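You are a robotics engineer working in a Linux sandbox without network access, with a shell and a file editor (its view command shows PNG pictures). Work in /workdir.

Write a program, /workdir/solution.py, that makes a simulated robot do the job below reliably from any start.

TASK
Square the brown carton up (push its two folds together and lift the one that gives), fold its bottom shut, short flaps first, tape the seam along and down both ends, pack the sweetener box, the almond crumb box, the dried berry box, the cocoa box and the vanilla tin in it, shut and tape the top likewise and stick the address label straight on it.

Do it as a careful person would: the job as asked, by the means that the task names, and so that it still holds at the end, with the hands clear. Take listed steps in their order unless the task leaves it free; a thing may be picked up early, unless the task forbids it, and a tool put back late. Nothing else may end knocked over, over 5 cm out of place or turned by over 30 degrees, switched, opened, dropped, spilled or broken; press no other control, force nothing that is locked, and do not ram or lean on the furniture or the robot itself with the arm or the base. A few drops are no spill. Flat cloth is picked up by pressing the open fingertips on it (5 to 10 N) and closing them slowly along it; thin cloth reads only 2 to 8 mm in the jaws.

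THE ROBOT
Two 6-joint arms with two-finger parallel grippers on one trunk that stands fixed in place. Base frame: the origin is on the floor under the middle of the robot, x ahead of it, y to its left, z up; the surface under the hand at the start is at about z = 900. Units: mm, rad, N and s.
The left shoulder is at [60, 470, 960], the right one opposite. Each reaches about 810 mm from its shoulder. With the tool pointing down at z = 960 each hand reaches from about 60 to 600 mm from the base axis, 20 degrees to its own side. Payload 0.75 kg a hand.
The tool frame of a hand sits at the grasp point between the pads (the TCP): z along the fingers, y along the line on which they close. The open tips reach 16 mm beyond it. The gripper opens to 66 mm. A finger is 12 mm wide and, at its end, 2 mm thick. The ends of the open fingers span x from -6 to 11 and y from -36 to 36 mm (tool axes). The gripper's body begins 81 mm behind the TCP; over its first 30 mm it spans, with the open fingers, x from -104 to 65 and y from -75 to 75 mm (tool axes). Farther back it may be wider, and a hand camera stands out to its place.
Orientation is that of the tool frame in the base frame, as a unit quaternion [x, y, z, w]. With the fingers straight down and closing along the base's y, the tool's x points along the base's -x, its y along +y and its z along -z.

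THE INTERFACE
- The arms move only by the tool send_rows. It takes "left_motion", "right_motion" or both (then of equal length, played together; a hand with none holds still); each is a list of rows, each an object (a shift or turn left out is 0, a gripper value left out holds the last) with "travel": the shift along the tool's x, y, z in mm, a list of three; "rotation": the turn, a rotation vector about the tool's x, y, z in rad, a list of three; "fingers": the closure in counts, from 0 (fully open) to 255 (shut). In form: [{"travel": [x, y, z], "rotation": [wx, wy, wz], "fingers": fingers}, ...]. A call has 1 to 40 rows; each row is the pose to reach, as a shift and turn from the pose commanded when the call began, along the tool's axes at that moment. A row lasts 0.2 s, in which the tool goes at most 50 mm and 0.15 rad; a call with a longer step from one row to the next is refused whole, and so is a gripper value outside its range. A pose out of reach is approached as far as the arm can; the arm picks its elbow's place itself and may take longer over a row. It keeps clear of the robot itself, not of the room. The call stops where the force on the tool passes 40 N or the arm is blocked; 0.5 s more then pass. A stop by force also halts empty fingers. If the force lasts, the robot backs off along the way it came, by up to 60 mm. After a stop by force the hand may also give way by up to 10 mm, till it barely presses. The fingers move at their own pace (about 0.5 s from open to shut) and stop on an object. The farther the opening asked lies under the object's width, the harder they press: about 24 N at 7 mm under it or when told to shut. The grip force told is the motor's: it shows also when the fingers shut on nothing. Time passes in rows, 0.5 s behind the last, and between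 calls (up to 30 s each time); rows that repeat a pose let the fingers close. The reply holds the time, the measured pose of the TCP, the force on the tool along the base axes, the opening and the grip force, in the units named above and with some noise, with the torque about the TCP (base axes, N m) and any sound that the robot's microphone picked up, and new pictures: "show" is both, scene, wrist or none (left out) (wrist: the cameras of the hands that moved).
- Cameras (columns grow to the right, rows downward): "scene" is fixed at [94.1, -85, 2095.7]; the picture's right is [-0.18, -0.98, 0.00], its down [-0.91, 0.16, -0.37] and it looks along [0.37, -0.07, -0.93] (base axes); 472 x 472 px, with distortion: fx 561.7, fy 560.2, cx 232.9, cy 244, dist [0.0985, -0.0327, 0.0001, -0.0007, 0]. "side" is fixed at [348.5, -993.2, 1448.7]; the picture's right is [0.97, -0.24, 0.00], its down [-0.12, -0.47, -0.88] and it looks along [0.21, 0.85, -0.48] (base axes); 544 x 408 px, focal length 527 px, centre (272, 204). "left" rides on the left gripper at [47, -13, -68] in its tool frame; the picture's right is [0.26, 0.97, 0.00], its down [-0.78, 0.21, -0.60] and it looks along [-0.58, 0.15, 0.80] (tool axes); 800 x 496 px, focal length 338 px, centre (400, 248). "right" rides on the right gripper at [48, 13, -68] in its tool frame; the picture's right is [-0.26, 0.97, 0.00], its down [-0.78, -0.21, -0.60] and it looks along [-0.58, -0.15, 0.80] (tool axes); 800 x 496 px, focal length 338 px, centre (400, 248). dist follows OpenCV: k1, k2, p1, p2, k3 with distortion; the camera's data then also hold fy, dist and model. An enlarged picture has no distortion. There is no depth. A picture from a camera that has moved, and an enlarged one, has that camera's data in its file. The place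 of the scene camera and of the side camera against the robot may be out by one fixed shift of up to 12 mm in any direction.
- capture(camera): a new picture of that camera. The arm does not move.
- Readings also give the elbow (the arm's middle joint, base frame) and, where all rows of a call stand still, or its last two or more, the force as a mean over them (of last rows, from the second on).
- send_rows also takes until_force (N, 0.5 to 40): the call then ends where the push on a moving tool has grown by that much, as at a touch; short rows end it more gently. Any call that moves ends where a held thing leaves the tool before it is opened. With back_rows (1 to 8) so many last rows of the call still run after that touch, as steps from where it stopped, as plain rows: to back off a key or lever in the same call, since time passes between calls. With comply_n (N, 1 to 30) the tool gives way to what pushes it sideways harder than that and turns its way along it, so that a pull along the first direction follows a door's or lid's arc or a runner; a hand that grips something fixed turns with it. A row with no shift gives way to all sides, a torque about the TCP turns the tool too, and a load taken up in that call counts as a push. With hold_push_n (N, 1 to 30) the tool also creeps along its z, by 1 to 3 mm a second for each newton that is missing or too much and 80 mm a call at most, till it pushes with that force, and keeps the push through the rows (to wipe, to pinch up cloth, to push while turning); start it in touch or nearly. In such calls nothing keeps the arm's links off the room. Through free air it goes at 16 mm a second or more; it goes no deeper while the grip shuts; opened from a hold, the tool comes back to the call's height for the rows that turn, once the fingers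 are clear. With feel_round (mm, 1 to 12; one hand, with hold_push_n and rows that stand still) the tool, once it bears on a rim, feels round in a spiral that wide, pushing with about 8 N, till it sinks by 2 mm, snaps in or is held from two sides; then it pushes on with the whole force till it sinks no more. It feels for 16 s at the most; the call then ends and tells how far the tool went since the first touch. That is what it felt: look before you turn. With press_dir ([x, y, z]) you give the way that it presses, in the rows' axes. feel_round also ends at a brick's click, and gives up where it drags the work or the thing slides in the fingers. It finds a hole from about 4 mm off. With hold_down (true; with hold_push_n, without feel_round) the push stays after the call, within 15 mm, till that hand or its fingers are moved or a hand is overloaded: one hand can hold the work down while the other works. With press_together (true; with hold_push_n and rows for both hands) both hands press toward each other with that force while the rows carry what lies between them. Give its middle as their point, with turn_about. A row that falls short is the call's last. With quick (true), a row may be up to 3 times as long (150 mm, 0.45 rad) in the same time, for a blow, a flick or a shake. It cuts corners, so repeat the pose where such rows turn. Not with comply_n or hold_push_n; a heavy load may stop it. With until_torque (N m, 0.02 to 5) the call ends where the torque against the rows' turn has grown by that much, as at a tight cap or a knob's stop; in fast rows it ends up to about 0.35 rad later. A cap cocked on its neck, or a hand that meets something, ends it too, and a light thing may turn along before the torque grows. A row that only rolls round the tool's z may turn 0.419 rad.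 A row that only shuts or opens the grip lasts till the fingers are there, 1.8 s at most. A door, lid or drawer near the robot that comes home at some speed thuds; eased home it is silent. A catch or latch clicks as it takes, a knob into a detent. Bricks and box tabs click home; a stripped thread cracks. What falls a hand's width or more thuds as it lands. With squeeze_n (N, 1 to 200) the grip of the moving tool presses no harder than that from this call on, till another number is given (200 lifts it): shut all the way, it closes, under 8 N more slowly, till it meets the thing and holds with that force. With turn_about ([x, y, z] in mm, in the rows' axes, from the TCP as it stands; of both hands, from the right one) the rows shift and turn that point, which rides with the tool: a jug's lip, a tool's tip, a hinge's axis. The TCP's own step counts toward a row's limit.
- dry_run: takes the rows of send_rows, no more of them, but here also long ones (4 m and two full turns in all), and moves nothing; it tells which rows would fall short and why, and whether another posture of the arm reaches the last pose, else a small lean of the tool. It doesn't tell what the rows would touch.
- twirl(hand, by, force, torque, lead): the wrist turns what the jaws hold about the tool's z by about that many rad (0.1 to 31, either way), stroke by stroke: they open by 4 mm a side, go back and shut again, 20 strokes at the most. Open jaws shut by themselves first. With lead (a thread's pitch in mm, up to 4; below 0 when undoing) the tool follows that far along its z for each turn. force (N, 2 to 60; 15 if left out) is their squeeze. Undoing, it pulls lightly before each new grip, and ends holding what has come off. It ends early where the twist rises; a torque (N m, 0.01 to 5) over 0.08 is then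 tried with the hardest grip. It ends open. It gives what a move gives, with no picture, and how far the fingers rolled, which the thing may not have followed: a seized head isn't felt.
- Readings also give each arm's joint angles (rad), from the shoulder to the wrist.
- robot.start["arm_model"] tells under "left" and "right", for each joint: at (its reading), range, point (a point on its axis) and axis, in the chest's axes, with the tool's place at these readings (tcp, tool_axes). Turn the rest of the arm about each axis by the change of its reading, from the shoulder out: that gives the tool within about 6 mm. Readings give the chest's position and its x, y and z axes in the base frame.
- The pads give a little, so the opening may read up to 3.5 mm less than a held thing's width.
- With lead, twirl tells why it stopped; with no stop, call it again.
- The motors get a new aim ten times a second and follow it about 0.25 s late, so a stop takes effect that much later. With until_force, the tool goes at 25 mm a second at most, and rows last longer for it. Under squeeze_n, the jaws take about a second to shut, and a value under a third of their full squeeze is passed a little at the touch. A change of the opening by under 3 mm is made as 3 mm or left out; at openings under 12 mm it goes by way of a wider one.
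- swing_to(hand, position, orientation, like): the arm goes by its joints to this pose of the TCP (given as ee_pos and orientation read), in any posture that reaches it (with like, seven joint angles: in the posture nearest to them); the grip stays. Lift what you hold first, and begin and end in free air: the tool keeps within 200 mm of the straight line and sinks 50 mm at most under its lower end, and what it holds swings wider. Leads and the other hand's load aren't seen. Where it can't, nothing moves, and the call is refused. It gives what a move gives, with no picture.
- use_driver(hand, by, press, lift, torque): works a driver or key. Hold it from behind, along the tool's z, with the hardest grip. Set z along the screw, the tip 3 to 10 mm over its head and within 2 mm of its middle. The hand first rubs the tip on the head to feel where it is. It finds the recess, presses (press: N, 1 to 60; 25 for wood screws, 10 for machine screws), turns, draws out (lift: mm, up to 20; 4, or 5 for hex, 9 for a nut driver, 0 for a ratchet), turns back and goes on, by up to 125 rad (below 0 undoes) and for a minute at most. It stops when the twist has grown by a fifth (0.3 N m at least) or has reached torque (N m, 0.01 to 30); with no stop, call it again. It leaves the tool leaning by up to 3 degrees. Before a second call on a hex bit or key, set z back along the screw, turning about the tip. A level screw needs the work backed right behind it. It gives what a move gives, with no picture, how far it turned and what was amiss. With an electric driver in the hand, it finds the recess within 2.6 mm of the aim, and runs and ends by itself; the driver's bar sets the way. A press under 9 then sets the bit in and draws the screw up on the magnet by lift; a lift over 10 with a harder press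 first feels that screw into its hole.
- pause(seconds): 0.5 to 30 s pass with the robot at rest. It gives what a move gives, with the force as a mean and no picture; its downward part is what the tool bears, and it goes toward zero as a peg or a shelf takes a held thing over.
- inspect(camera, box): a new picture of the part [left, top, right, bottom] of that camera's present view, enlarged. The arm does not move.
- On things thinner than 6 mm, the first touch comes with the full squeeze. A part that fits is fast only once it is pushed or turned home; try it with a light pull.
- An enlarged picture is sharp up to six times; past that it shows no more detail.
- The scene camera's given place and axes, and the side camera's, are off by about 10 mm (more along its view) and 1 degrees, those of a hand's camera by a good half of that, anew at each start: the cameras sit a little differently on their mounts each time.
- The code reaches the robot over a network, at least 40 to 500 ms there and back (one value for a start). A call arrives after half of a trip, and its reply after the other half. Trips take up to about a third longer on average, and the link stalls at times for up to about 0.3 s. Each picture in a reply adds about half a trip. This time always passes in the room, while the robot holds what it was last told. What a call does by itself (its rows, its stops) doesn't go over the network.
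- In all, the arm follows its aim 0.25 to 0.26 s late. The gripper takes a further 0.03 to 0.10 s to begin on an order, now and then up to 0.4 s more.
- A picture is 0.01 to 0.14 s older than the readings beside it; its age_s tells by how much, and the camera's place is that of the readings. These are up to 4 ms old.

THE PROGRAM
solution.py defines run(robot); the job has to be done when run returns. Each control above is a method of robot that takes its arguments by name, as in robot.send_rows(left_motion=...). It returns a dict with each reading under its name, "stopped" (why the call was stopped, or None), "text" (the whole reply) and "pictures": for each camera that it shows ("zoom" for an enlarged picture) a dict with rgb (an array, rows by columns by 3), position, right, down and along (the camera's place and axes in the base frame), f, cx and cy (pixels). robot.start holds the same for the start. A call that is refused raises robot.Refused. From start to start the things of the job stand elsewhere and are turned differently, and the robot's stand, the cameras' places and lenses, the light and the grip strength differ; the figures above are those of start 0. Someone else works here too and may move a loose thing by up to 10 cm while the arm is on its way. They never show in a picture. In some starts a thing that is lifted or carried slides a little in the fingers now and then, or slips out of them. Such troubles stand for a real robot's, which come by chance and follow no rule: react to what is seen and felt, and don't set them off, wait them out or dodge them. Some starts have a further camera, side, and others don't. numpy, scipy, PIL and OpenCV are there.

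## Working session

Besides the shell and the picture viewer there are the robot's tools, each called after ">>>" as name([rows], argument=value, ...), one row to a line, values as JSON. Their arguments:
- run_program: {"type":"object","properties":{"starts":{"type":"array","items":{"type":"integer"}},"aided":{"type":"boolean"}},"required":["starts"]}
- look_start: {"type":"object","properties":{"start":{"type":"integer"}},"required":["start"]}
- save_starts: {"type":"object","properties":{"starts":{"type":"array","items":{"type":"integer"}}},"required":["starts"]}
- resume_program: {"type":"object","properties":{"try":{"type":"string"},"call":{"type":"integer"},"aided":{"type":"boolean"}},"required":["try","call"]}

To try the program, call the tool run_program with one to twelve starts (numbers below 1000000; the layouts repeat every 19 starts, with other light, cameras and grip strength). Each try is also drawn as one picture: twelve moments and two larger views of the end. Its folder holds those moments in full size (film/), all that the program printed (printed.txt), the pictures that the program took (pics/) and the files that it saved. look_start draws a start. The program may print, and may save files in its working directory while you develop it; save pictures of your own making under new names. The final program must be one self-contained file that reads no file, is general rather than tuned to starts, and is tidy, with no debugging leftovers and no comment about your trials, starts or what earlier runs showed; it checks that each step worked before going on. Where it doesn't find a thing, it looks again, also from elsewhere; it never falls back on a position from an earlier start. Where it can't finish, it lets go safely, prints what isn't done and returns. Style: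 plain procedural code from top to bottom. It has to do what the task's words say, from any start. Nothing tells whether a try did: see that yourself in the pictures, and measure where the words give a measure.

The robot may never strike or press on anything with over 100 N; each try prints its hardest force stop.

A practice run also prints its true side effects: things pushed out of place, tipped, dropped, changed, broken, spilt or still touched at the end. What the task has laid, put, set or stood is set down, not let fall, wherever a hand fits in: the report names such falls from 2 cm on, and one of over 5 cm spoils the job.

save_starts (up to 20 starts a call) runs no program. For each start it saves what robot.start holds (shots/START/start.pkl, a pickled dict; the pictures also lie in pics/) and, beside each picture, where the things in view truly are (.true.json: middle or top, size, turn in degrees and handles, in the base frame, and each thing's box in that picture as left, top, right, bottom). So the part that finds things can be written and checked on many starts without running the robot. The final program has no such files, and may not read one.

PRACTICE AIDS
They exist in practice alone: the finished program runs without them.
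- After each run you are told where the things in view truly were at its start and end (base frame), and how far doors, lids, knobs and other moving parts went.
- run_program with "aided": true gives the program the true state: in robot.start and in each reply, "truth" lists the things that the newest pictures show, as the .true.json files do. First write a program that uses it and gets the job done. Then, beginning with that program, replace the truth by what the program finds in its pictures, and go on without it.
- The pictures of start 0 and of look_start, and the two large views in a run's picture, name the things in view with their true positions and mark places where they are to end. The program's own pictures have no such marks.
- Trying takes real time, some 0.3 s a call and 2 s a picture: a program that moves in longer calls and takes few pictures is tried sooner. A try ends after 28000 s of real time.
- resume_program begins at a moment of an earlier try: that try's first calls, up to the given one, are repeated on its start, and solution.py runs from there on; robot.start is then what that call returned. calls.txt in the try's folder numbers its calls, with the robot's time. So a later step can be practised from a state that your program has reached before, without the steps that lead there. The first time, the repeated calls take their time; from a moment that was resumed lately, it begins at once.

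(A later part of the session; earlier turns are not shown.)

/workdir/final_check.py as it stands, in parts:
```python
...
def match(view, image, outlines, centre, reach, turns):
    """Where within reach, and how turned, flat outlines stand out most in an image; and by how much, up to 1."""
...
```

View /workdir/pics/m.png

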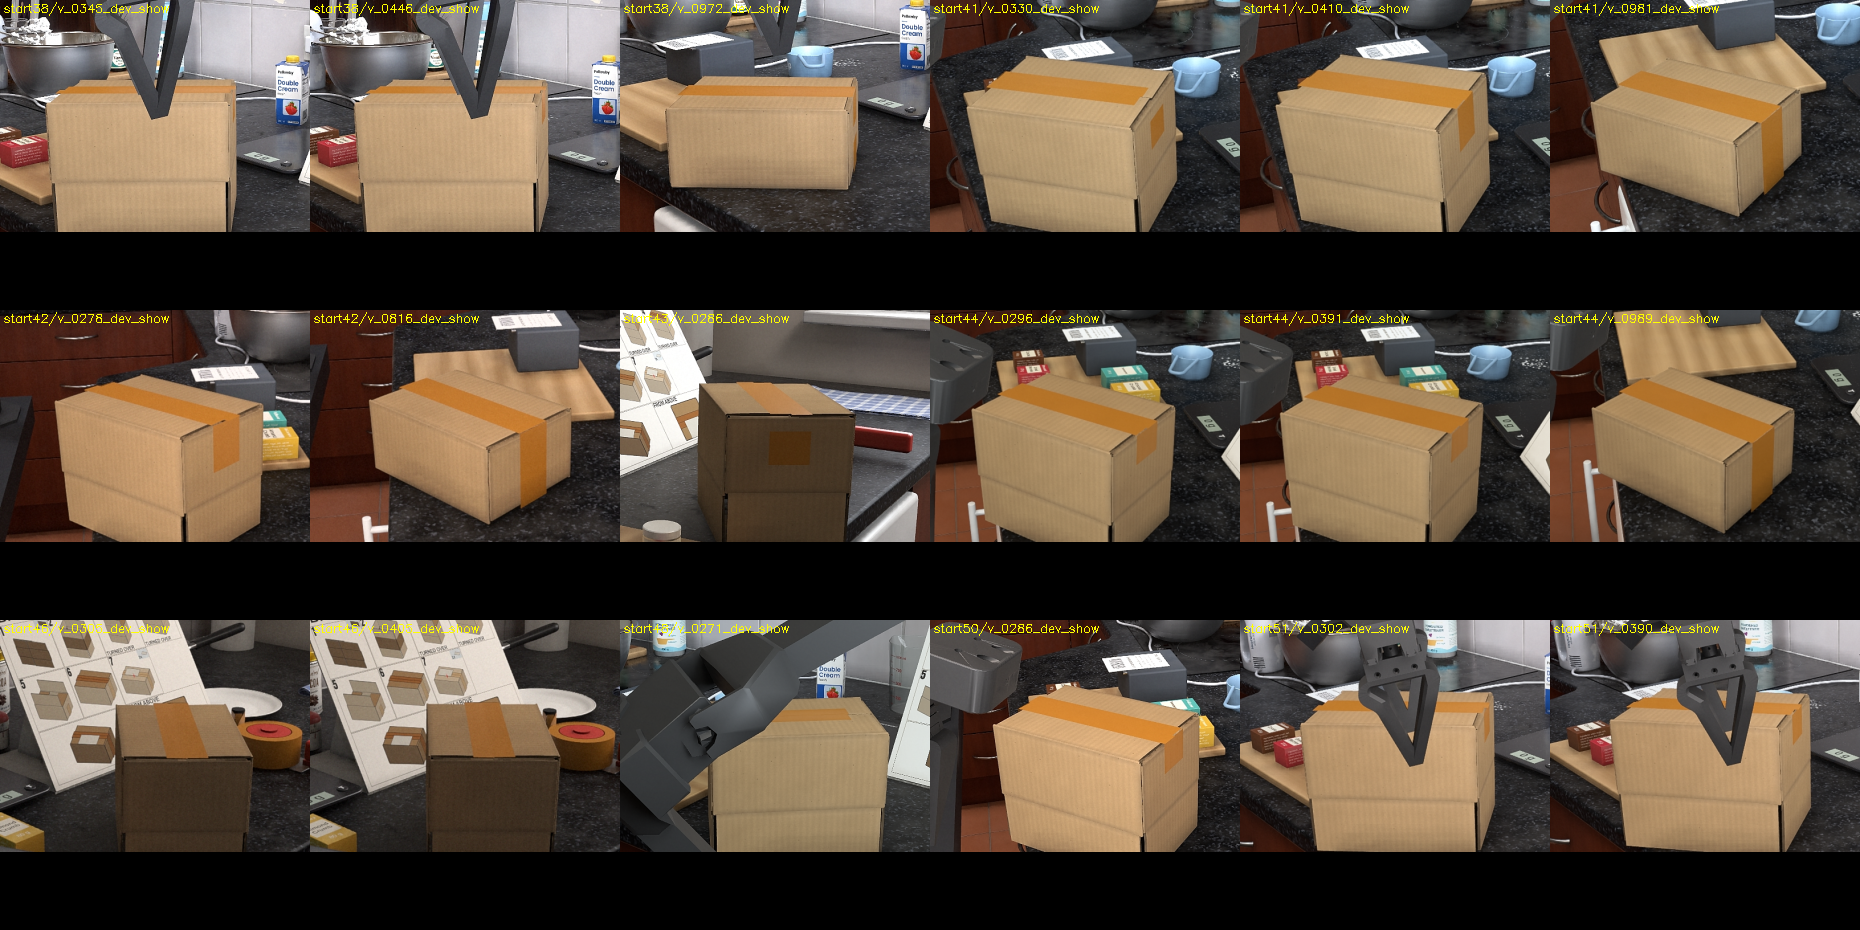

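```bash
cd /workdir; cat > dev/tapestat.py <<'E'
import re,glob,sys,numpy as np
np.set_printoptions(linewidth=220,suppress=True)
def num(s): return [float(x) for x in re.findall(r'-?\d+\.?\d*',s)]
def passes(pat):
    for f in sorted(glob.glob(f'runs/{pat}*/log.txt')):
        cur=None; h=''
        for l in open(f):
            if 'SEE' in l and 'held gun' in l: cur={'run':f.split('/')[1][9:],'see':num(l.split('err')[1]) if 'err' in l else [],'steps':[]}; h=''
            elif cur is None: continue
            elif l.startswith('CKPT hover'): cur['end']=l.split()[1][5:]
            elif 'HEARD' in l: h+=''.join({'rip':'r','snap':'S'}.get(w.strip(),'?') for w in l.split(None,2)[2].split(','))
            elif ' lag ' in l and re.match(r' +\d+ \[',l):
                a=num(l.split(' lag ')[0]); b=num(l.split(' lag ')[1]); cur['steps'].append(dict(cmd=a[1:4],press=a[4:6],turn=a[6],felt=a[7:10],free=a[10:13],lag=b[:3],true=b[3:6],yaw=b[6] if len(b)>6 else 0,lean=b[7] if len(b)>7 else 0,moved=b[8:11],h=h)); h=''
            elif l.strip().startswith('heard'): cur['sum']=l.strip(); yield cur; cur=None
if __name__=='__main__':
  for p in passes(sys.argv[1]):
    lid=171 if p['end']=='bottom' else 101; w=sys.argv[2]
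    sel={'R':lambda s:s['cmd'][0]<-100,'L':lambda s:s['cmd'][0]>115 and s['cmd'][2]<-20,'T':lambda s:s['cmd'][0]>-100 and s['cmd'][2]>-20}[w]
    print(p['run'],p['end'][0],'n%s'%np.round(p['see'][6:8]).astype(int) if w=='R' else '',' '.join('%d/%d/%d%s'%((s['true'][2]-lid) if w!='T' else s['true'][1],s['true'][0],s['yaw'],s['h']) for s in p['steps'] if sel(s) and s['true'] and (any(s['press']) or w=='R')).replace('-0','0')[:230])
E
python3 dev/tapestat.py 090 R; echo; python3 dev/tapestat.py 090 T
```

```text
38 b n[-1  3] -30/6/-1 -17/5/0r -14/6/-1 -4/14/-2 5/17/-2 9/14/-3r 13/20/-4 25/24/-2
38 b n[-2 12] -33/26/-8 -16/24/-7 -14/27/-8 0/31/-9 9/33/-9 22/35/-10 30/38/-9
38 t n[-2  3] -28/-1/0 -30/-2/0r -21/-2/0 -9/-2/0r 14/2/1r 13/-2/3
41 b n[2 7] -35/11/-4 -30/8/-3r -29/7/-3 -18/15/-5r -9/16/-5 1/20/-6 8/24/-7 17/24/-7 30/29/-7
41 b n[-2  5] -33/4/-5 -26/-6/-1r -21/-3/-2 -14/3/-3 -4/6/-4r 5/10/-4 19/10/-5 25/12/-5
41 t n[-1  7] -36/-1/0 -30/-1/0r -21/-1/1 -7/-3/1r 13/0/2r 17/2/2
42 b n[1 1] -36/-2/2 -22/4/3r -19/5/2 -1/2/2r 7/0/3r 18/3/2 30/1/3r
42 t n[1 3] -32/-2/3 -29/0/1r -20/-1/2 -7/0/2r 7/-1/2r 14/0/3
43 b n[ 0 11] -37/1/-1 -26/5/-1r -26/6/-2 -13/4/-2 2/5/-2r 9/2/-2 19/1/-1r 24/1/0
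44 b n[ 2 11] -33/1/-1 -19/5/-1r -16/2/-1 2/1/0 10/4/-1r 21/5/0
44 b n[-2 11] -33/24/-10 -21/15/-7 -22/15/-7 -12/21/-8 -6/25/-9 6/29/-10 12/31/-11 27/32/-10
44 t n[2 8] -44/1/-2 -44/-5/0r -40/-5/0 -31/0/-2r -20/-2/-1 -10/0/-2r -7/-3/0 17/5/-1
46 b n[-3  4] -28/-1/-1 -16/3/-1r -14/3/-1 -3/2/0 7/2/0r 18/3/-1 30/-4/1
46 b n[-2  3] -26/0/0 -17/4/0r -12/-1/1 0/1/0r 16/1/0 22/2/2
48 b n[ 1 12] -38/-1/0 -34/-2/0r -29/-4/2 -16/8/-1r -9/9/-1 2/14/-2 9/19/-4 17/22/-4 26/25/-5 33/26/-5 43/30/-5
48 b n[5 7] -23/14/-1 -21/5/0r -14/5/0 -4/12/0r 4/19/-3 21/21/-2
50 b n[-1  2] -33/2/1 -25/2/1r -20/-3/3 -5/-2/2 4/-2/2r 13/-1/1 26/1/3
51 b n[1 8] -36/0/1 -19/2/1r -18/2/1 -4/3/0 5/4/0 6/5/-2r 13/0/1 19/0/1 32/-4/3r
51 b n[0 8] -40/2/-1 -25/3/-1r -23/5/-2 -11/3/-1 -1/1/-1 7/2/-2 18/0/-1r 27/-1/1

38 b  -72/2/2r -39/2/1rr -8/0/1rr 23/3/1r 55/-2/1r 84/2/1r 117/1/1r 124/-1/1 127/0/1 136/0/1 145/0/1 154/0/1 163/-1/1 170/0/1 182/2/1
38 b  -73/20/-4 -44/13/-2r -9/7/-1rr 23/4/0r 52/6/-1rr 84/7/0r 122/16/1r 122/9/1 125/15/1 133/14/1 144/14/1 154/21/2 162/20/2 173/22/2 182/24/2
38 t  -59/2/0r -30/5/-1rr 1/5/-2r 31/5/-2r 52/7/-1r 72/7/-2r 95/5/-2r 95/7/-1 117/2/-1
41 b  -78/15/-3 -51/12/0 -76/19/-4 -52/12/0 -71/23/-3 -45/17/0 -71/3/-2Sr -45/-7/1rr -10/-11/2r 23/-11/2r 44/-12/2r 75/-9/2r 100/-4/2r 102/-4/2 120/-7/3
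41 b  -81/1/-4r -52/-4/-2r -18/-11/-2r 12/-9/-2r 46/-12/-2r 74/-8/-2r 103/-6/-1r 103/-5/-1 118/-9/0
41 t  -68/4/0r -38/2/1rr -6/2/0r 28/0/0r 58/2/1r 87/2/0r 119/-1/1r 121/-2/1 126/-2/1 135/-2/1 145/-4/1 153/-2/1 164/-1/1 171/-2/1 181/-2/1
42 b  -72/6/-2r -44/0/1rr -13/-1/1r 15/-3/1r 45/-1/1r 74/-2/1r 105/-2/0r 103/-3/0 118/-3/1
42 t  -75/1/2r -50/-2/2rr -16/-5/2r 12/-3/2rr 43/-5/2r 70/-3/2r 93/-1/2r 97/0/2 112/-4/3
43 b  -70/0/1r -43/-3/2rr -7/-1/2rr 20/-3/2r 52/-2/1r 80/-2/1r 114/-2/1r 116/0/2 120/-3/1 131/-4/1 140/-5/1 147/-2/2 157/-4/1 169/3/2 177/4/2
44 b  -65/1/0r -37/-5/4r -4/-4/3rr 27/-2/3r 58/-6/3r 82/-5/3r 111/-9/3r 118/-10/3 121/-8/3 133/-6/4 140/-3/4 151/0/4 161/-2/4 171/4/5 178/4/5
44 b  -69/15/-5r -40/1/1rr -8/-14/2r 24/-12/2r 55/-14/2r 85/-10/1r 119/-4/2r 122/-9/2 129/-6/2 136/-8/2 147/-2/3 156/-3/2 163/-2/3 174/2/3 183/5/3
44 t  -77/7/-3r -51/-3/4r -21/-5/4rr 7/-4/3r 34/-7/3r 60/-6/3r 87/-6/3r 86/-7/2 94/-6/2r 103/-8/2 122/-16/3
46 b  -69/3/-3r -40/1/-3r -7/0/-4rr 23/1/-3r 51/0/-4r 80/2/-4r 113/-2/-3r 119/-1/-3 124/-3/-3 133/-2/-3 140/-2/-3 151/-2/-3 159/0/-3 168/-3/-3 178/1/-3
46 b  -61/4/-1r -32/2/-1rr 2/1/-1rr 31/-1/-1r 59/-2/-1r 88/-3/-1r 120/-7/-1 121/-5/-1 127/-5/-1 137/-6/-1 146/-6/-1 155/-6/-1 163/-7/-1 171/-7/-1 180/-8/-1
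48 b  -87/8/-2 -59/-5/4Sr -27/-8/3r 4/-8/3r 37/-10/3r 69/-4/3r 95/4/4r 95/6/3 104/4/3 119/4/4
48 b  -71/1/3r -42/-5/6rr -5/-2/6r 26/-3/6r 56/-6/6r 86/-5/6r 119/-8/6r 124/-5/7 124/-7/6 135/-8/6 143/-7/6 152/-7/6 161/-3/6 169/-4/6 181/2/7
50 b  -74/-1/3r -43/1/0rr -11/0/0rr 16/0/0r 49/-2/0r 77/-1/-1r 101/-1/-1r 101/-1/-1 118/-4/0
51 b  -68/3/-1r -40/-2/3rr -6/-2/2rr 23/-4/2r 53/-2/2r 81/-1/1r 119/-7/2r 122/-6/2 125/-9/2 134/-9/2 144/-8/2 153/-8/2 161/-8/2 169/-9/2 179/-8/2
51 b  -74/6/-2r -43/0/1rr -11/-1/1rr 16/1/1r 45/1/1r 75/0/1r 102/0/0r 104/-1/1 118/-3/1
```

```bash
cd /workdir; ls; wc -l src/*.py; cat src/z_run.py
```

```text
dev
final_check.py
mont.py
pics
runs
shots
show_truth.py
solution.py
src
src_bak_2340
start0
   459 src/a_base.py
    76 src/b_world.py
   187 src/c1_pictures.py
   292 src/c2_finding.py
   232 src/c3_seeing.py
   538 src/d_steps.py
   270 src/e_tape.py
   239 src/f_pack.py
    79 src/g_label.py
    49 src/z_run.py
  2421 total
# ---------------------------------------------------------------- the job

STEPS = [('find the things', calibrate),
         ('square the carton up', square_up),
         ('fold the bottom shut', fold_bottom),
         ('tape the bottom', lambda: tape('bottom')),
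         ('turn the carton over', open_top),
         *((f'pack the {name}', lambda name=name: pack(name)) for name in ITEMS),
         ('fold the top shut', fold_top),
         ('tape the top', lambda: tape('top')),
         ('stick the label on', stick_label)]


def let_go(hand):
    """Sets down what a hand carries, and takes the hand away."""
    restart_arm(hand)
    if S[hand]['weight']:
        lower_until_stopped(hand, 400, 12)
        S[hand].update(EMPTY)
    if norm(goal(hand)[0] - PARK[hand][0]) > 40:
        jaws(hand, width(hand) + 20)
        lift_off(hand, 130)
        park(hand)


def run(robot):
    S.update(robot=robot, read=dict(robot.start), heard=[])
    note_cameras(robot.start['pictures'])
    for hand in SHOULDER:
        restart_arm(hand)
    dev_begin(robot)  #D
    for k, (what, step) in enumerate(STEPS):
        if k < S.get('step', 0): continue  #D
        if S['read'].get('t', 0) > 2000 and not S.get('dry'): return print('! OUT OF TIME')  #D
        try:
            step()
            S['step'] = k + 1; ckpt(what.replace(' ', '_'))  #D
            if k == UNTIL: return  #D
        except (Failed, robot.Refused) as trouble:
            dev_failed(what, trouble)  #D
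            print(f'Stopped: {trouble}. Not done:', ', '.join(what for what, _ in STEPS[k:]))
            break
    else:
        print('The carton is packed, taped and labelled.')
    for hand in SHOULDER:
        try:
            let_go(hand)
        except (Failed, robot.Refused) as trouble:
            print(f'The {hand} hand stays where it is: {trouble}.')
```

```bash
cd /workdir; cat src/a_base.py
```

```text
"""Makes up the brown carton, packs it, tapes it and labels it.

Units are mm, degrees and seconds; joint angles are in rad.
A frame is (origin, axes). The carton's frame has its origin on the table under the
carton's middle, and the axes: across (away from the robot), along (to the left), up.
A hand's pose is (point between the fingertips, tool axes[, opening of the jaws[, force that it exerts]]).
"""
import itertools
import re

import cv2
import numpy as np
from scipy.optimize import least_squares
from scipy.spatial.transform import Rotation

S = {}  # the robot, its last readings and what is known of the scene


class Failed(Exception):
    """A step could not be done."""


def require(ok, trouble):
    if not ok:
        raise Failed(trouble)


# ---------------------------------------------------------------- geometry

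def vec(*a):
    return np.array(a if len(a) > 1 else a[0], float)


X, Y, UP = np.eye(3)
norm = np.linalg.norm


def unit(v):
    return v / norm(v)


def sin(deg):
    return np.sin(np.radians(deg))


def cos(deg):
    return np.cos(np.radians(deg))


def rx(deg):
    c, s = cos(deg), sin(deg)
    return vec([1, 0, 0], [0, c, -s], [0, s, c])


def ry(deg):
    c, s = cos(deg), sin(deg)
    return vec([c, 0, s], [0, 1, 0], [-s, 0, c])


def rz(deg):
    c, s = cos(deg), sin(deg)
    return vec([c, -s, 0], [s, c, 0], [0, 0, 1])


def rot(v):
    return Rotation.from_rotvec(v).as_matrix()


def rotvec(R):
    return Rotation.from_matrix(R).as_rotvec()


def heading(v):
    return np.degrees(np.arctan2(v[1], v[0]))


def wrap(deg, period=360):
    return (deg + period / 2) % period - period / 2


def aim(azimuth, dip, roll=0):
    """Tool axes for fingers that point that way; at roll 0 the jaws close level."""
    return rz(azimuth) @ ry(90 + dip) @ rz(roll)


def at(frame, *local):
    return frame[0] + frame[1] @ vec(*local)


def local(frame, p):
    return (p - frame[0]) @ frame[1]


# ---------------------------------------------------------------- the arms

SHOULDER = {'left': vec(60, 470, 960), 'right': vec(60, -470, 960)}
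MIRROR = {'left': -1, 'right': 1}
UPPER_ARM, FOREARM, HAND, ELBOW_OFFSET = 305.94, 300.0, 216.0, 0.1974
TIP = 16.0       # fingertips beyond the TCP
REACH = 596.0    # shoulder to wrist
OPEN = 66.0
Q_LOW = vec(-3.02, -1.78, 0.06, -3.02, 0.03, -3.02)
Q_HIGH = vec(3.02, 1.19, 3.07, 3.02, 2.17, 3.02)
FRICTION = vec(.0045, .008, .008, .0024, .003, .005)  # how far each joint trails its command
STIFFNESS = vec(75, 180, 180, 68, 45, 23) * 1000      # N mm a rad
PARK = {'left': (vec(200, 560, 1150), aim(30, 80)), 'right': (vec(200, -560, 1150), aim(-30, 80))}
NO_FORCE = np.zeros(3)
EMPTY = {'lever': np.zeros(3), 'weight': 0, 'centre': np.zeros(3)}  # where a hand presses, and its load


def forward(hand, q):
    """Fingertips, tool axes, elbow and wrist for six joint angles."""
    d, m = np.degrees(q), MIRROR[hand]
    base = rz(m * d[0])
    fore = base @ ry(d[1] + d[2])
    R = fore @ rz(m * d[3]) @ ry(d[4]) @ rz(m * d[5])
    elbow = SHOULDER[hand] + base @ ry(np.degrees(q[1] + ELBOW_OFFSET))[:, 2] * UPPER_ARM
    wrist = elbow + fore[:, 2] * FOREARM
    return wrist + R[:, 2] * HAND, R, elbow, wrist


def inverse(hand, p, R, beyond=0):
    """Joint angles for a pose, or None if they lie beyond their ranges by more than that."""
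    d, m = p - R[:, 2] * HAND - SHOULDER[hand], MIRROR[hand]
    far = norm(d)
    if not 60 < far < UPPER_ARM + FOREARM - 1:
        return None
    turn, lean = np.arctan2(d[1], d[0]), np.arccos(d[2] / far)
    a = np.arccos((UPPER_ARM**2 + far**2 - FOREARM**2) / (2 * UPPER_ARM * far))
    b = np.arccos((FOREARM**2 + far**2 - UPPER_ARM**2) / (2 * FOREARM * far))
    M = (rz(np.degrees(turn)) @ ry(np.degrees(lean + b))).T @ R
    q = vec(m * turn, lean - a - ELBOW_OFFSET, a + b + ELBOW_OFFSET,
            m * np.arctan2(M[1, 2], M[0, 2]), np.arccos(np.clip(M[2, 2], -1, 1)),
            m * np.arctan2(M[2, 1], -M[2, 0]))
    return q if (q > Q_LOW - beyond).all() and (q < Q_HIGH + beyond).all() else None


def stretch(hand, p, R):
    return norm(p - R[:, 2] * HAND - SHOULDER[hand])


def reachable(hand, p, R, *_):
    return stretch(hand, p, R) <= REACH and inverse(hand, p, R) is not None


def within_reach(hand, p, R):
    """The tool axes, leaned about the fingertips as far as the arm's length demands."""
    if stretch(hand, p, R) <= REACH:
        return R
    d = p - SHOULDER[hand]
    allowed = np.arccos(np.clip((d @ d + HAND**2 - REACH**2) / (2 * HAND * norm(d)), -1, 1))
    return rot(unit(np.cross(R[:, 2], d)) * (np.arccos(R[:, 2] @ unit(d)) - allowed)) @ R


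def sag(hand, q):
    """How far the joints give under the arm's own weight."""
    _, R, elbow, wrist = forward(hand, q)
    out = vec(np.cos(q[0]), MIRROR[hand] * np.sin(q[0]), 0)
    upper, fore = (elbow - SHOULDER[hand]) @ out / 300, (wrist - elbow) @ out / 300
    tool, moment = R[:, 2] @ out, np.cross(UP, R[:, 2])
    pitch_axis = R @ rz(-MIRROR[hand] * np.degrees(q[5]))[:, 1]
    return vec(0, .0164 * upper + .0097 * fore + .0047 * tool, .011 * fore - .002 * tool,
               .015 * MIRROR[hand] * moment @ unit(wrist - elbow), .005 * moment @ pitch_axis, 0)


def give(hand, q, force, lever):
    """How far the joints give when a point of the tool exerts a force."""
    def point(angles):
        tip, R = forward(hand, angles)[:2]
        return tip + R @ lever

    if not force.any():
        return 0
    return vec([(point(q + step) - point(q)) @ force for step in np.eye(6) * 1e-4]) / 1e-4 / STIFFNESS


# ---------------------------------------------------------------- clearance

def hand_points(hand, opening):
    """Points on the hand's surface (x, y, z from the fingertips, radius) in tool axes."""
    points = []
    for side in (-1, 1):
        for back in (0, 12, 24, 36, 52, 68):
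            wide, thick = 6 + .34 * back, 2 + .36 * back
            points += [(x, side * (opening / 2 + y), -back, 0)
                       for x in (-wide, 0, wide) for y in (0, thick)]
    points += [(x, y, z, 0) for x in (-22, 22) for y in range(-75, 76, 15) for z in (-94, -124)]
    points += [(x, y, z, 0) for x in (-104, -80, -55) for y in (-22, 0, 22) for z in (-114, -156)]
    points += [(55, 15 * MIRROR[hand], -92, 16), (35, 15 * MIRROR[hand], -102, 8)]
    return vec(points + [(0, 0, z, 35) for z in (-151, -181, -216)])


def block(centre, axes, size):
    return vec(centre), axes, vec(size) / 2


def distance(points, thing):
    centre, axes, half = thing
    d = np.abs((points[:, :3] - centre) @ axes) - half
    return (norm(np.maximum(d, 0), axis=1) + np.minimum(d.max(1), 0) - points[:, 3]).min()


def clearance(hand, p, R, opening, things):
    """The least distance between the hand in that pose and some blocks."""
    points = hand_points(hand, opening)
    points[:, :3] = p + points[:, :3] @ R.T
    return min((distance(points, t) for t in things), default=99.)


# ---------------------------------------------------------------- motion

def note(reply):
    """Keeps the readings of a reply, and what was heard."""
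    S['calls'] += 1  #D
    S['read'].update(reply)
    S['heard'] += [word.strip() for word in (reply.get('heard') or '').split(',') if word]
    dev_note(reply)  #D
    return reply


def as_read(hand):
    """The fingertips, the tool axes and the joint angles, as the motors tell them."""
    R = Rotation.from_quat(S['read'][hand + '_orientation']).as_matrix()
    return vec(S['read'][hand + '_ee_pos']) + R[:, 2] * TIP, R, np.delete(vec(S['read'][hand + '_joint angles']), 2)


def true_pose(hand, reading, error):
    """The pose for a reading, given by how much the six joints and the arm's base are off."""
    p, R, q = reading
    (read_p, read_R), (true_p, true_R) = forward(hand, q)[:2], forward(hand, q + error[:6])[:2]
    return p + true_p - read_p + error[6:], true_R @ read_R.T @ R


def where(hand):
    return true_pose(hand, as_read(hand), S['error'][hand])


def width(hand):
    return S['read'][hand + '_grip_width']


def goal(hand):
    return S[hand]['goal']


def lag(hand):
    """From where the fingertips, or the point of the tool that they hold, are told to be to where they are."""
    return where(hand)[0] - goal(hand)[0] + (where(hand)[1] - goal(hand)[1]) @ S[hand]['lever']


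def restart_arm(hand):
    """Takes a free arm's state from its readings."""
    q = as_read(hand)[2]
    arm = S.setdefault(hand, {'goal': (None, None, width(hand)), **EMPTY})
    arm.update(goal=(*where(hand), arm['goal'][2], NO_FORCE), sent=forward(hand, q - sag(hand, q))[:2],
               q=q + S['error'][hand][:6], slack=np.zeros(6), trim=np.zeros(6))


def in_full(pose, last):
    """A pose with the last opening and with no force, unless it gives them."""
    return (*pose, *(last[2], NO_FORCE)[len(pose) - 2:])


def between(a, b, t):
    """The pose at the share t of the way from a to b."""
    return (a[0] + (b[0] - a[0]) * t, a[1] @ rot(rotvec(a[1].T @ b[1]) * t),
            *(u + (v - u) * t for u, v in zip(a[2:], b[2:])))


def rows_needed(a, b, speed, spin):
    turn = np.degrees(norm(rotvec(a[1].T @ b[1])))
    harder = norm(b[3] - a[3]) if len(a) > 3 else 0
    return max(1, int(np.ceil(max(norm(b[0] - a[0]) / speed, turn / spin, harder / 1.5) - 1e-6)))


def commands(hand, path, keep_trim):
    """What to tell the arm so that it follows the path despite sag, friction and the force that it exerts."""
    arm, error, out = dict(S[hand]), S['error'][hand], []
    for pose in path:
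        p, R, opening, force = in_full(pose, arm['goal'])
        if not keep_trim:
            moved = norm(p - arm['goal'][0]) / 200 + norm(rotvec(R.T @ arm['goal'][1]))
            arm['trim'] = arm['trim'] * np.exp(-moved)
        R = within_reach(hand, p, R)
        aimed = p + arm['trim'][:3] - error[6:]
        q = inverse(hand, aimed, within_reach(hand, aimed, rot(arm['trim'][3:]) @ R), vec(.02, .02, .02, .1, .05, .11))
        if q is None or np.abs(q - arm['q']).max() > 1.2:
            dev_reach(hand, p, R, q, arm['q'])  #D
            raise Failed(f'the {hand} hand cannot reach {p.round()}')
        arm['slack'] = np.clip(arm['slack'] + 2 * (q - arm['q']) / FRICTION, -1, 1)
        arm['q'], arm['goal'] = q, (p, R, opening, force)
        told = (np.clip(q - error[:6], Q_LOW, Q_HIGH) - sag(hand, q) + FRICTION * arm['slack']
                + give(hand, q, force, arm['lever']) + give(hand, q, arm['weight'] * UP, arm['centre']))
        out.append((*forward(hand, told)[:2], opening))
    return out, arm


def row(start, pose):
    tcp, tcp0 = pose[0] - pose[1][:, 2] * TIP, start[0] - start[1][:, 2] * TIP
    return {'travel': ((tcp - tcp0) @ start[1]).tolist(),
            'rotation': rotvec(start[1].T @ pose[1]).tolist(),
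            'fingers': int(round(255 * (1 - np.clip(pose[2] / OPEN, 0, 1))))}


def play(paths, keep_trim=False, stops=3):
    """Runs equally long lists of poses, one for each moving hand. It goes on after so many stops."""
    planned = {h: commands(h, path, keep_trim) for h, path in paths.items()}
    dev_path(paths)  #D
    poses, places = {h: [(*S[h]['sent'], planned[h][0][0][2])] for h in paths}, []
    for place, step in enumerate(zip(*(planned[h][0] for h in paths))):
        n = max(rows_needed(poses[h][-1], pose, 46, 8.4) for h, pose in zip(paths, step))
        places += [place] * n
        for h, pose in zip(paths, step):
            last = poses[h][-1]
            poses[h] += [between(last, pose, k / n) for k in range(1, n + 1)]
    done, size = 0, int(np.ceil(len(places) / np.ceil(len(places) / 40)))
    while done < len(places):
        end = min(len(places), done + size)
        for h in paths:
            for k in range(done + 1, end + 1):
                if norm(rotvec(poses[h][done][1].T @ poses[h][k][1])) > 2.8:
                    end = min(end, k - 1)
        motion = {h + '_motion': [row(poses[h][done], pose) for pose in poses[h][done + 1:end + 1]]
                  for h in paths}
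        for h in paths:
            S[h] = {**planned[h][1], 'sent': poses[h][end][:2]}
        reply = note(S['robot'].send_rows(**motion))
        if reply.get('stopped'):
            found = re.search(r'row (\d+)', reply['stopped'])
            place = places[min(done + int(found[1]), end) - 1 if found else done]
            return go_on({h: path[place:] for h, path in paths.items()}, reply['stopped'], keep_trim, stops)
        if 'out of reach' in reply['text']:
            for h in paths:
                restart_arm(h)
            raise Failed('a pose was out of reach')
        done = end


def go_on(rest, why, keep_trim, stops):
    """Plays the rest of a motion after a stop, at which both hands' commands fell back to their readings."""
    length = len(next(iter(rest.values())))
    paths = {h: rest.get(h, [goal(h)] * length) for h in SHOULDER}
    for h in SHOULDER:
        trim = S[h]['trim']
        restart_arm(h)
        S[h].update(sent=as_read(h)[:2], trim=trim)
    slipped = 'left the tool' in why
    if not (slipped or stops):
        raise Failed('the arm was stopped')
    for h in SHOULDER:
        poses = [goal(h)] + [in_full(pose, goal(h)) for pose in paths[h]]
        paths[h] = [between(a, b, (k + 1) / n) for a, b, n in zip(poses, poses[1:], [5, 3, 2] + [1] * length)
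                    for k in range(n)]
    play(paths, keep_trim, stops - (not slipped))


def move(speed=30, spin=7, keep_trim=False, **ways):
    """Moves hands together through a pose or a list of poses, at mm and degrees a row."""
    ways = {h: way if isinstance(way, list) else [way] for h, way in ways.items()}
    paths, last = {h: [] for h in ways}, {h: goal(h) for h in ways}
    for i in range(max(map(len, ways.values()))):
        to = {h: in_full(way[min(i, len(way) - 1)], last[h]) for h, way in ways.items()}
        n = max(rows_needed(last[h], to[h], speed, spin) for h in ways)
        for h in ways:
            paths[h] += [between(last[h], to[h], k / n) for k in range(1, n + 1)]
        last = to
    play(paths, keep_trim)


def together(steps):
    """Each hand's list of poses, from steps that give a pose for each hand."""
    steps = list(steps)
    return {h: [step[h] for step in steps] for h in steps[0]}


def shifted(hand, offset):
    return goal(hand)[0] + offset, *goal(hand)[1:3]


def above(hand, pose, rise):
    """A pose that much higher, and nearer to the shoulder where the arm would be at full stretch."""
    p, R = pose[0] + rise * UP, pose[1]
    inward = unit((SHOULDER[hand] - p) * (1, 1, 0))
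    while stretch(hand, p, R) > max(REACH - rise / 4, 560):
        p = p + 2 * inward
    return p, R, *pose[2:3]


def lift_off(hand, rise, speed=18):
    """Takes the pressure off a hand, where it is, and raises it."""
    pose = where(hand)[0], *goal(hand)[1:3]
    move(speed=speed, **{hand: [above(hand, pose, up) for up in (4, 16, rise)]})


def jaws(hand, opening):
    """Opens or shuts the jaws and gives the width that they come to."""
    p, R, _, force = goal(hand)
    play({hand: [(p, R, opening, force)]}, True)
    return width(hand)


def wait(seconds):
    note(S['robot'].pause(seconds=seconds))


def settle(*hands, within=1.2):
    """Trims the commands until free hands are where they are told to be."""
    for _ in range(3):
        off = [h for h in hands if within < norm(lag(h)) < 25 + norm(S[h]['lever']) / 10]
        if not off:
            return
        for h in off:
            error = np.concatenate([where(h)[0] - goal(h)[0], rotvec(where(h)[1] @ goal(h)[1].T)])
            S[h]['trim'] = S[h]['trim'] - 0.8 * error
        play({h: [goal(h)] for h in off}, True)


def lower_until_stopped(hand, most, step=5):
    """Lowers a hand until it stays behind its command, and gives its fingertips' height."""
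    for _ in range(int(np.ceil(most / step))):
        move(speed=step, keep_trim=True, **{hand: shifted(hand, -step * UP)})
        if lag(hand)[2] > 4.5:
            return where(hand)[0][2]
    raise Failed(f'the {hand} hand met nothing below it')


def press_down(hand, newtons):
    """Presses on what is just under the fingertips, and gives their height."""
    for _ in range(3):
        p, R, opening, force = goal(hand)
        move(speed=6, keep_trim=True, **{hand: (p + UP * lag(hand)[2] * force.any(), R, opening, -newtons * UP)})
        if abs(lag(hand)[2]) < 4:
            break
    return where(hand)[0][2]


def joint_path(hand, pose):
    """Poses on the way to one far off, with the joints turning evenly."""
    p, R, opening, _ = in_full(pose, goal(hand))
    q0, q1 = S[hand]['q'], inverse(hand, p, within_reach(hand, p, R))
    if q1 is None:
        dev_reach(hand, p, R, q1, q0)  #D
        raise Failed(f'the {hand} hand cannot reach {p.round()}')
    n = int(np.abs(q1 - q0).max() / 0.15) + 2
    return [(*forward(hand, q0 + (q1 - q0) * k / n)[:2], opening) for k in range(1, n + 1)]


def swing(speed=44, **poses):
    """Brings hands to far poses through free air."""
    move(speed=speed, spin=8.2, **{h: joint_path(h, pose) for h, pose in poses.items()})


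def park(*hands):
    swing(**{h: PARK[h] for h in hands})


def holds(hand, size):
    return size - 4.5 < width(hand) < size + 3 and width(hand) > 1
```

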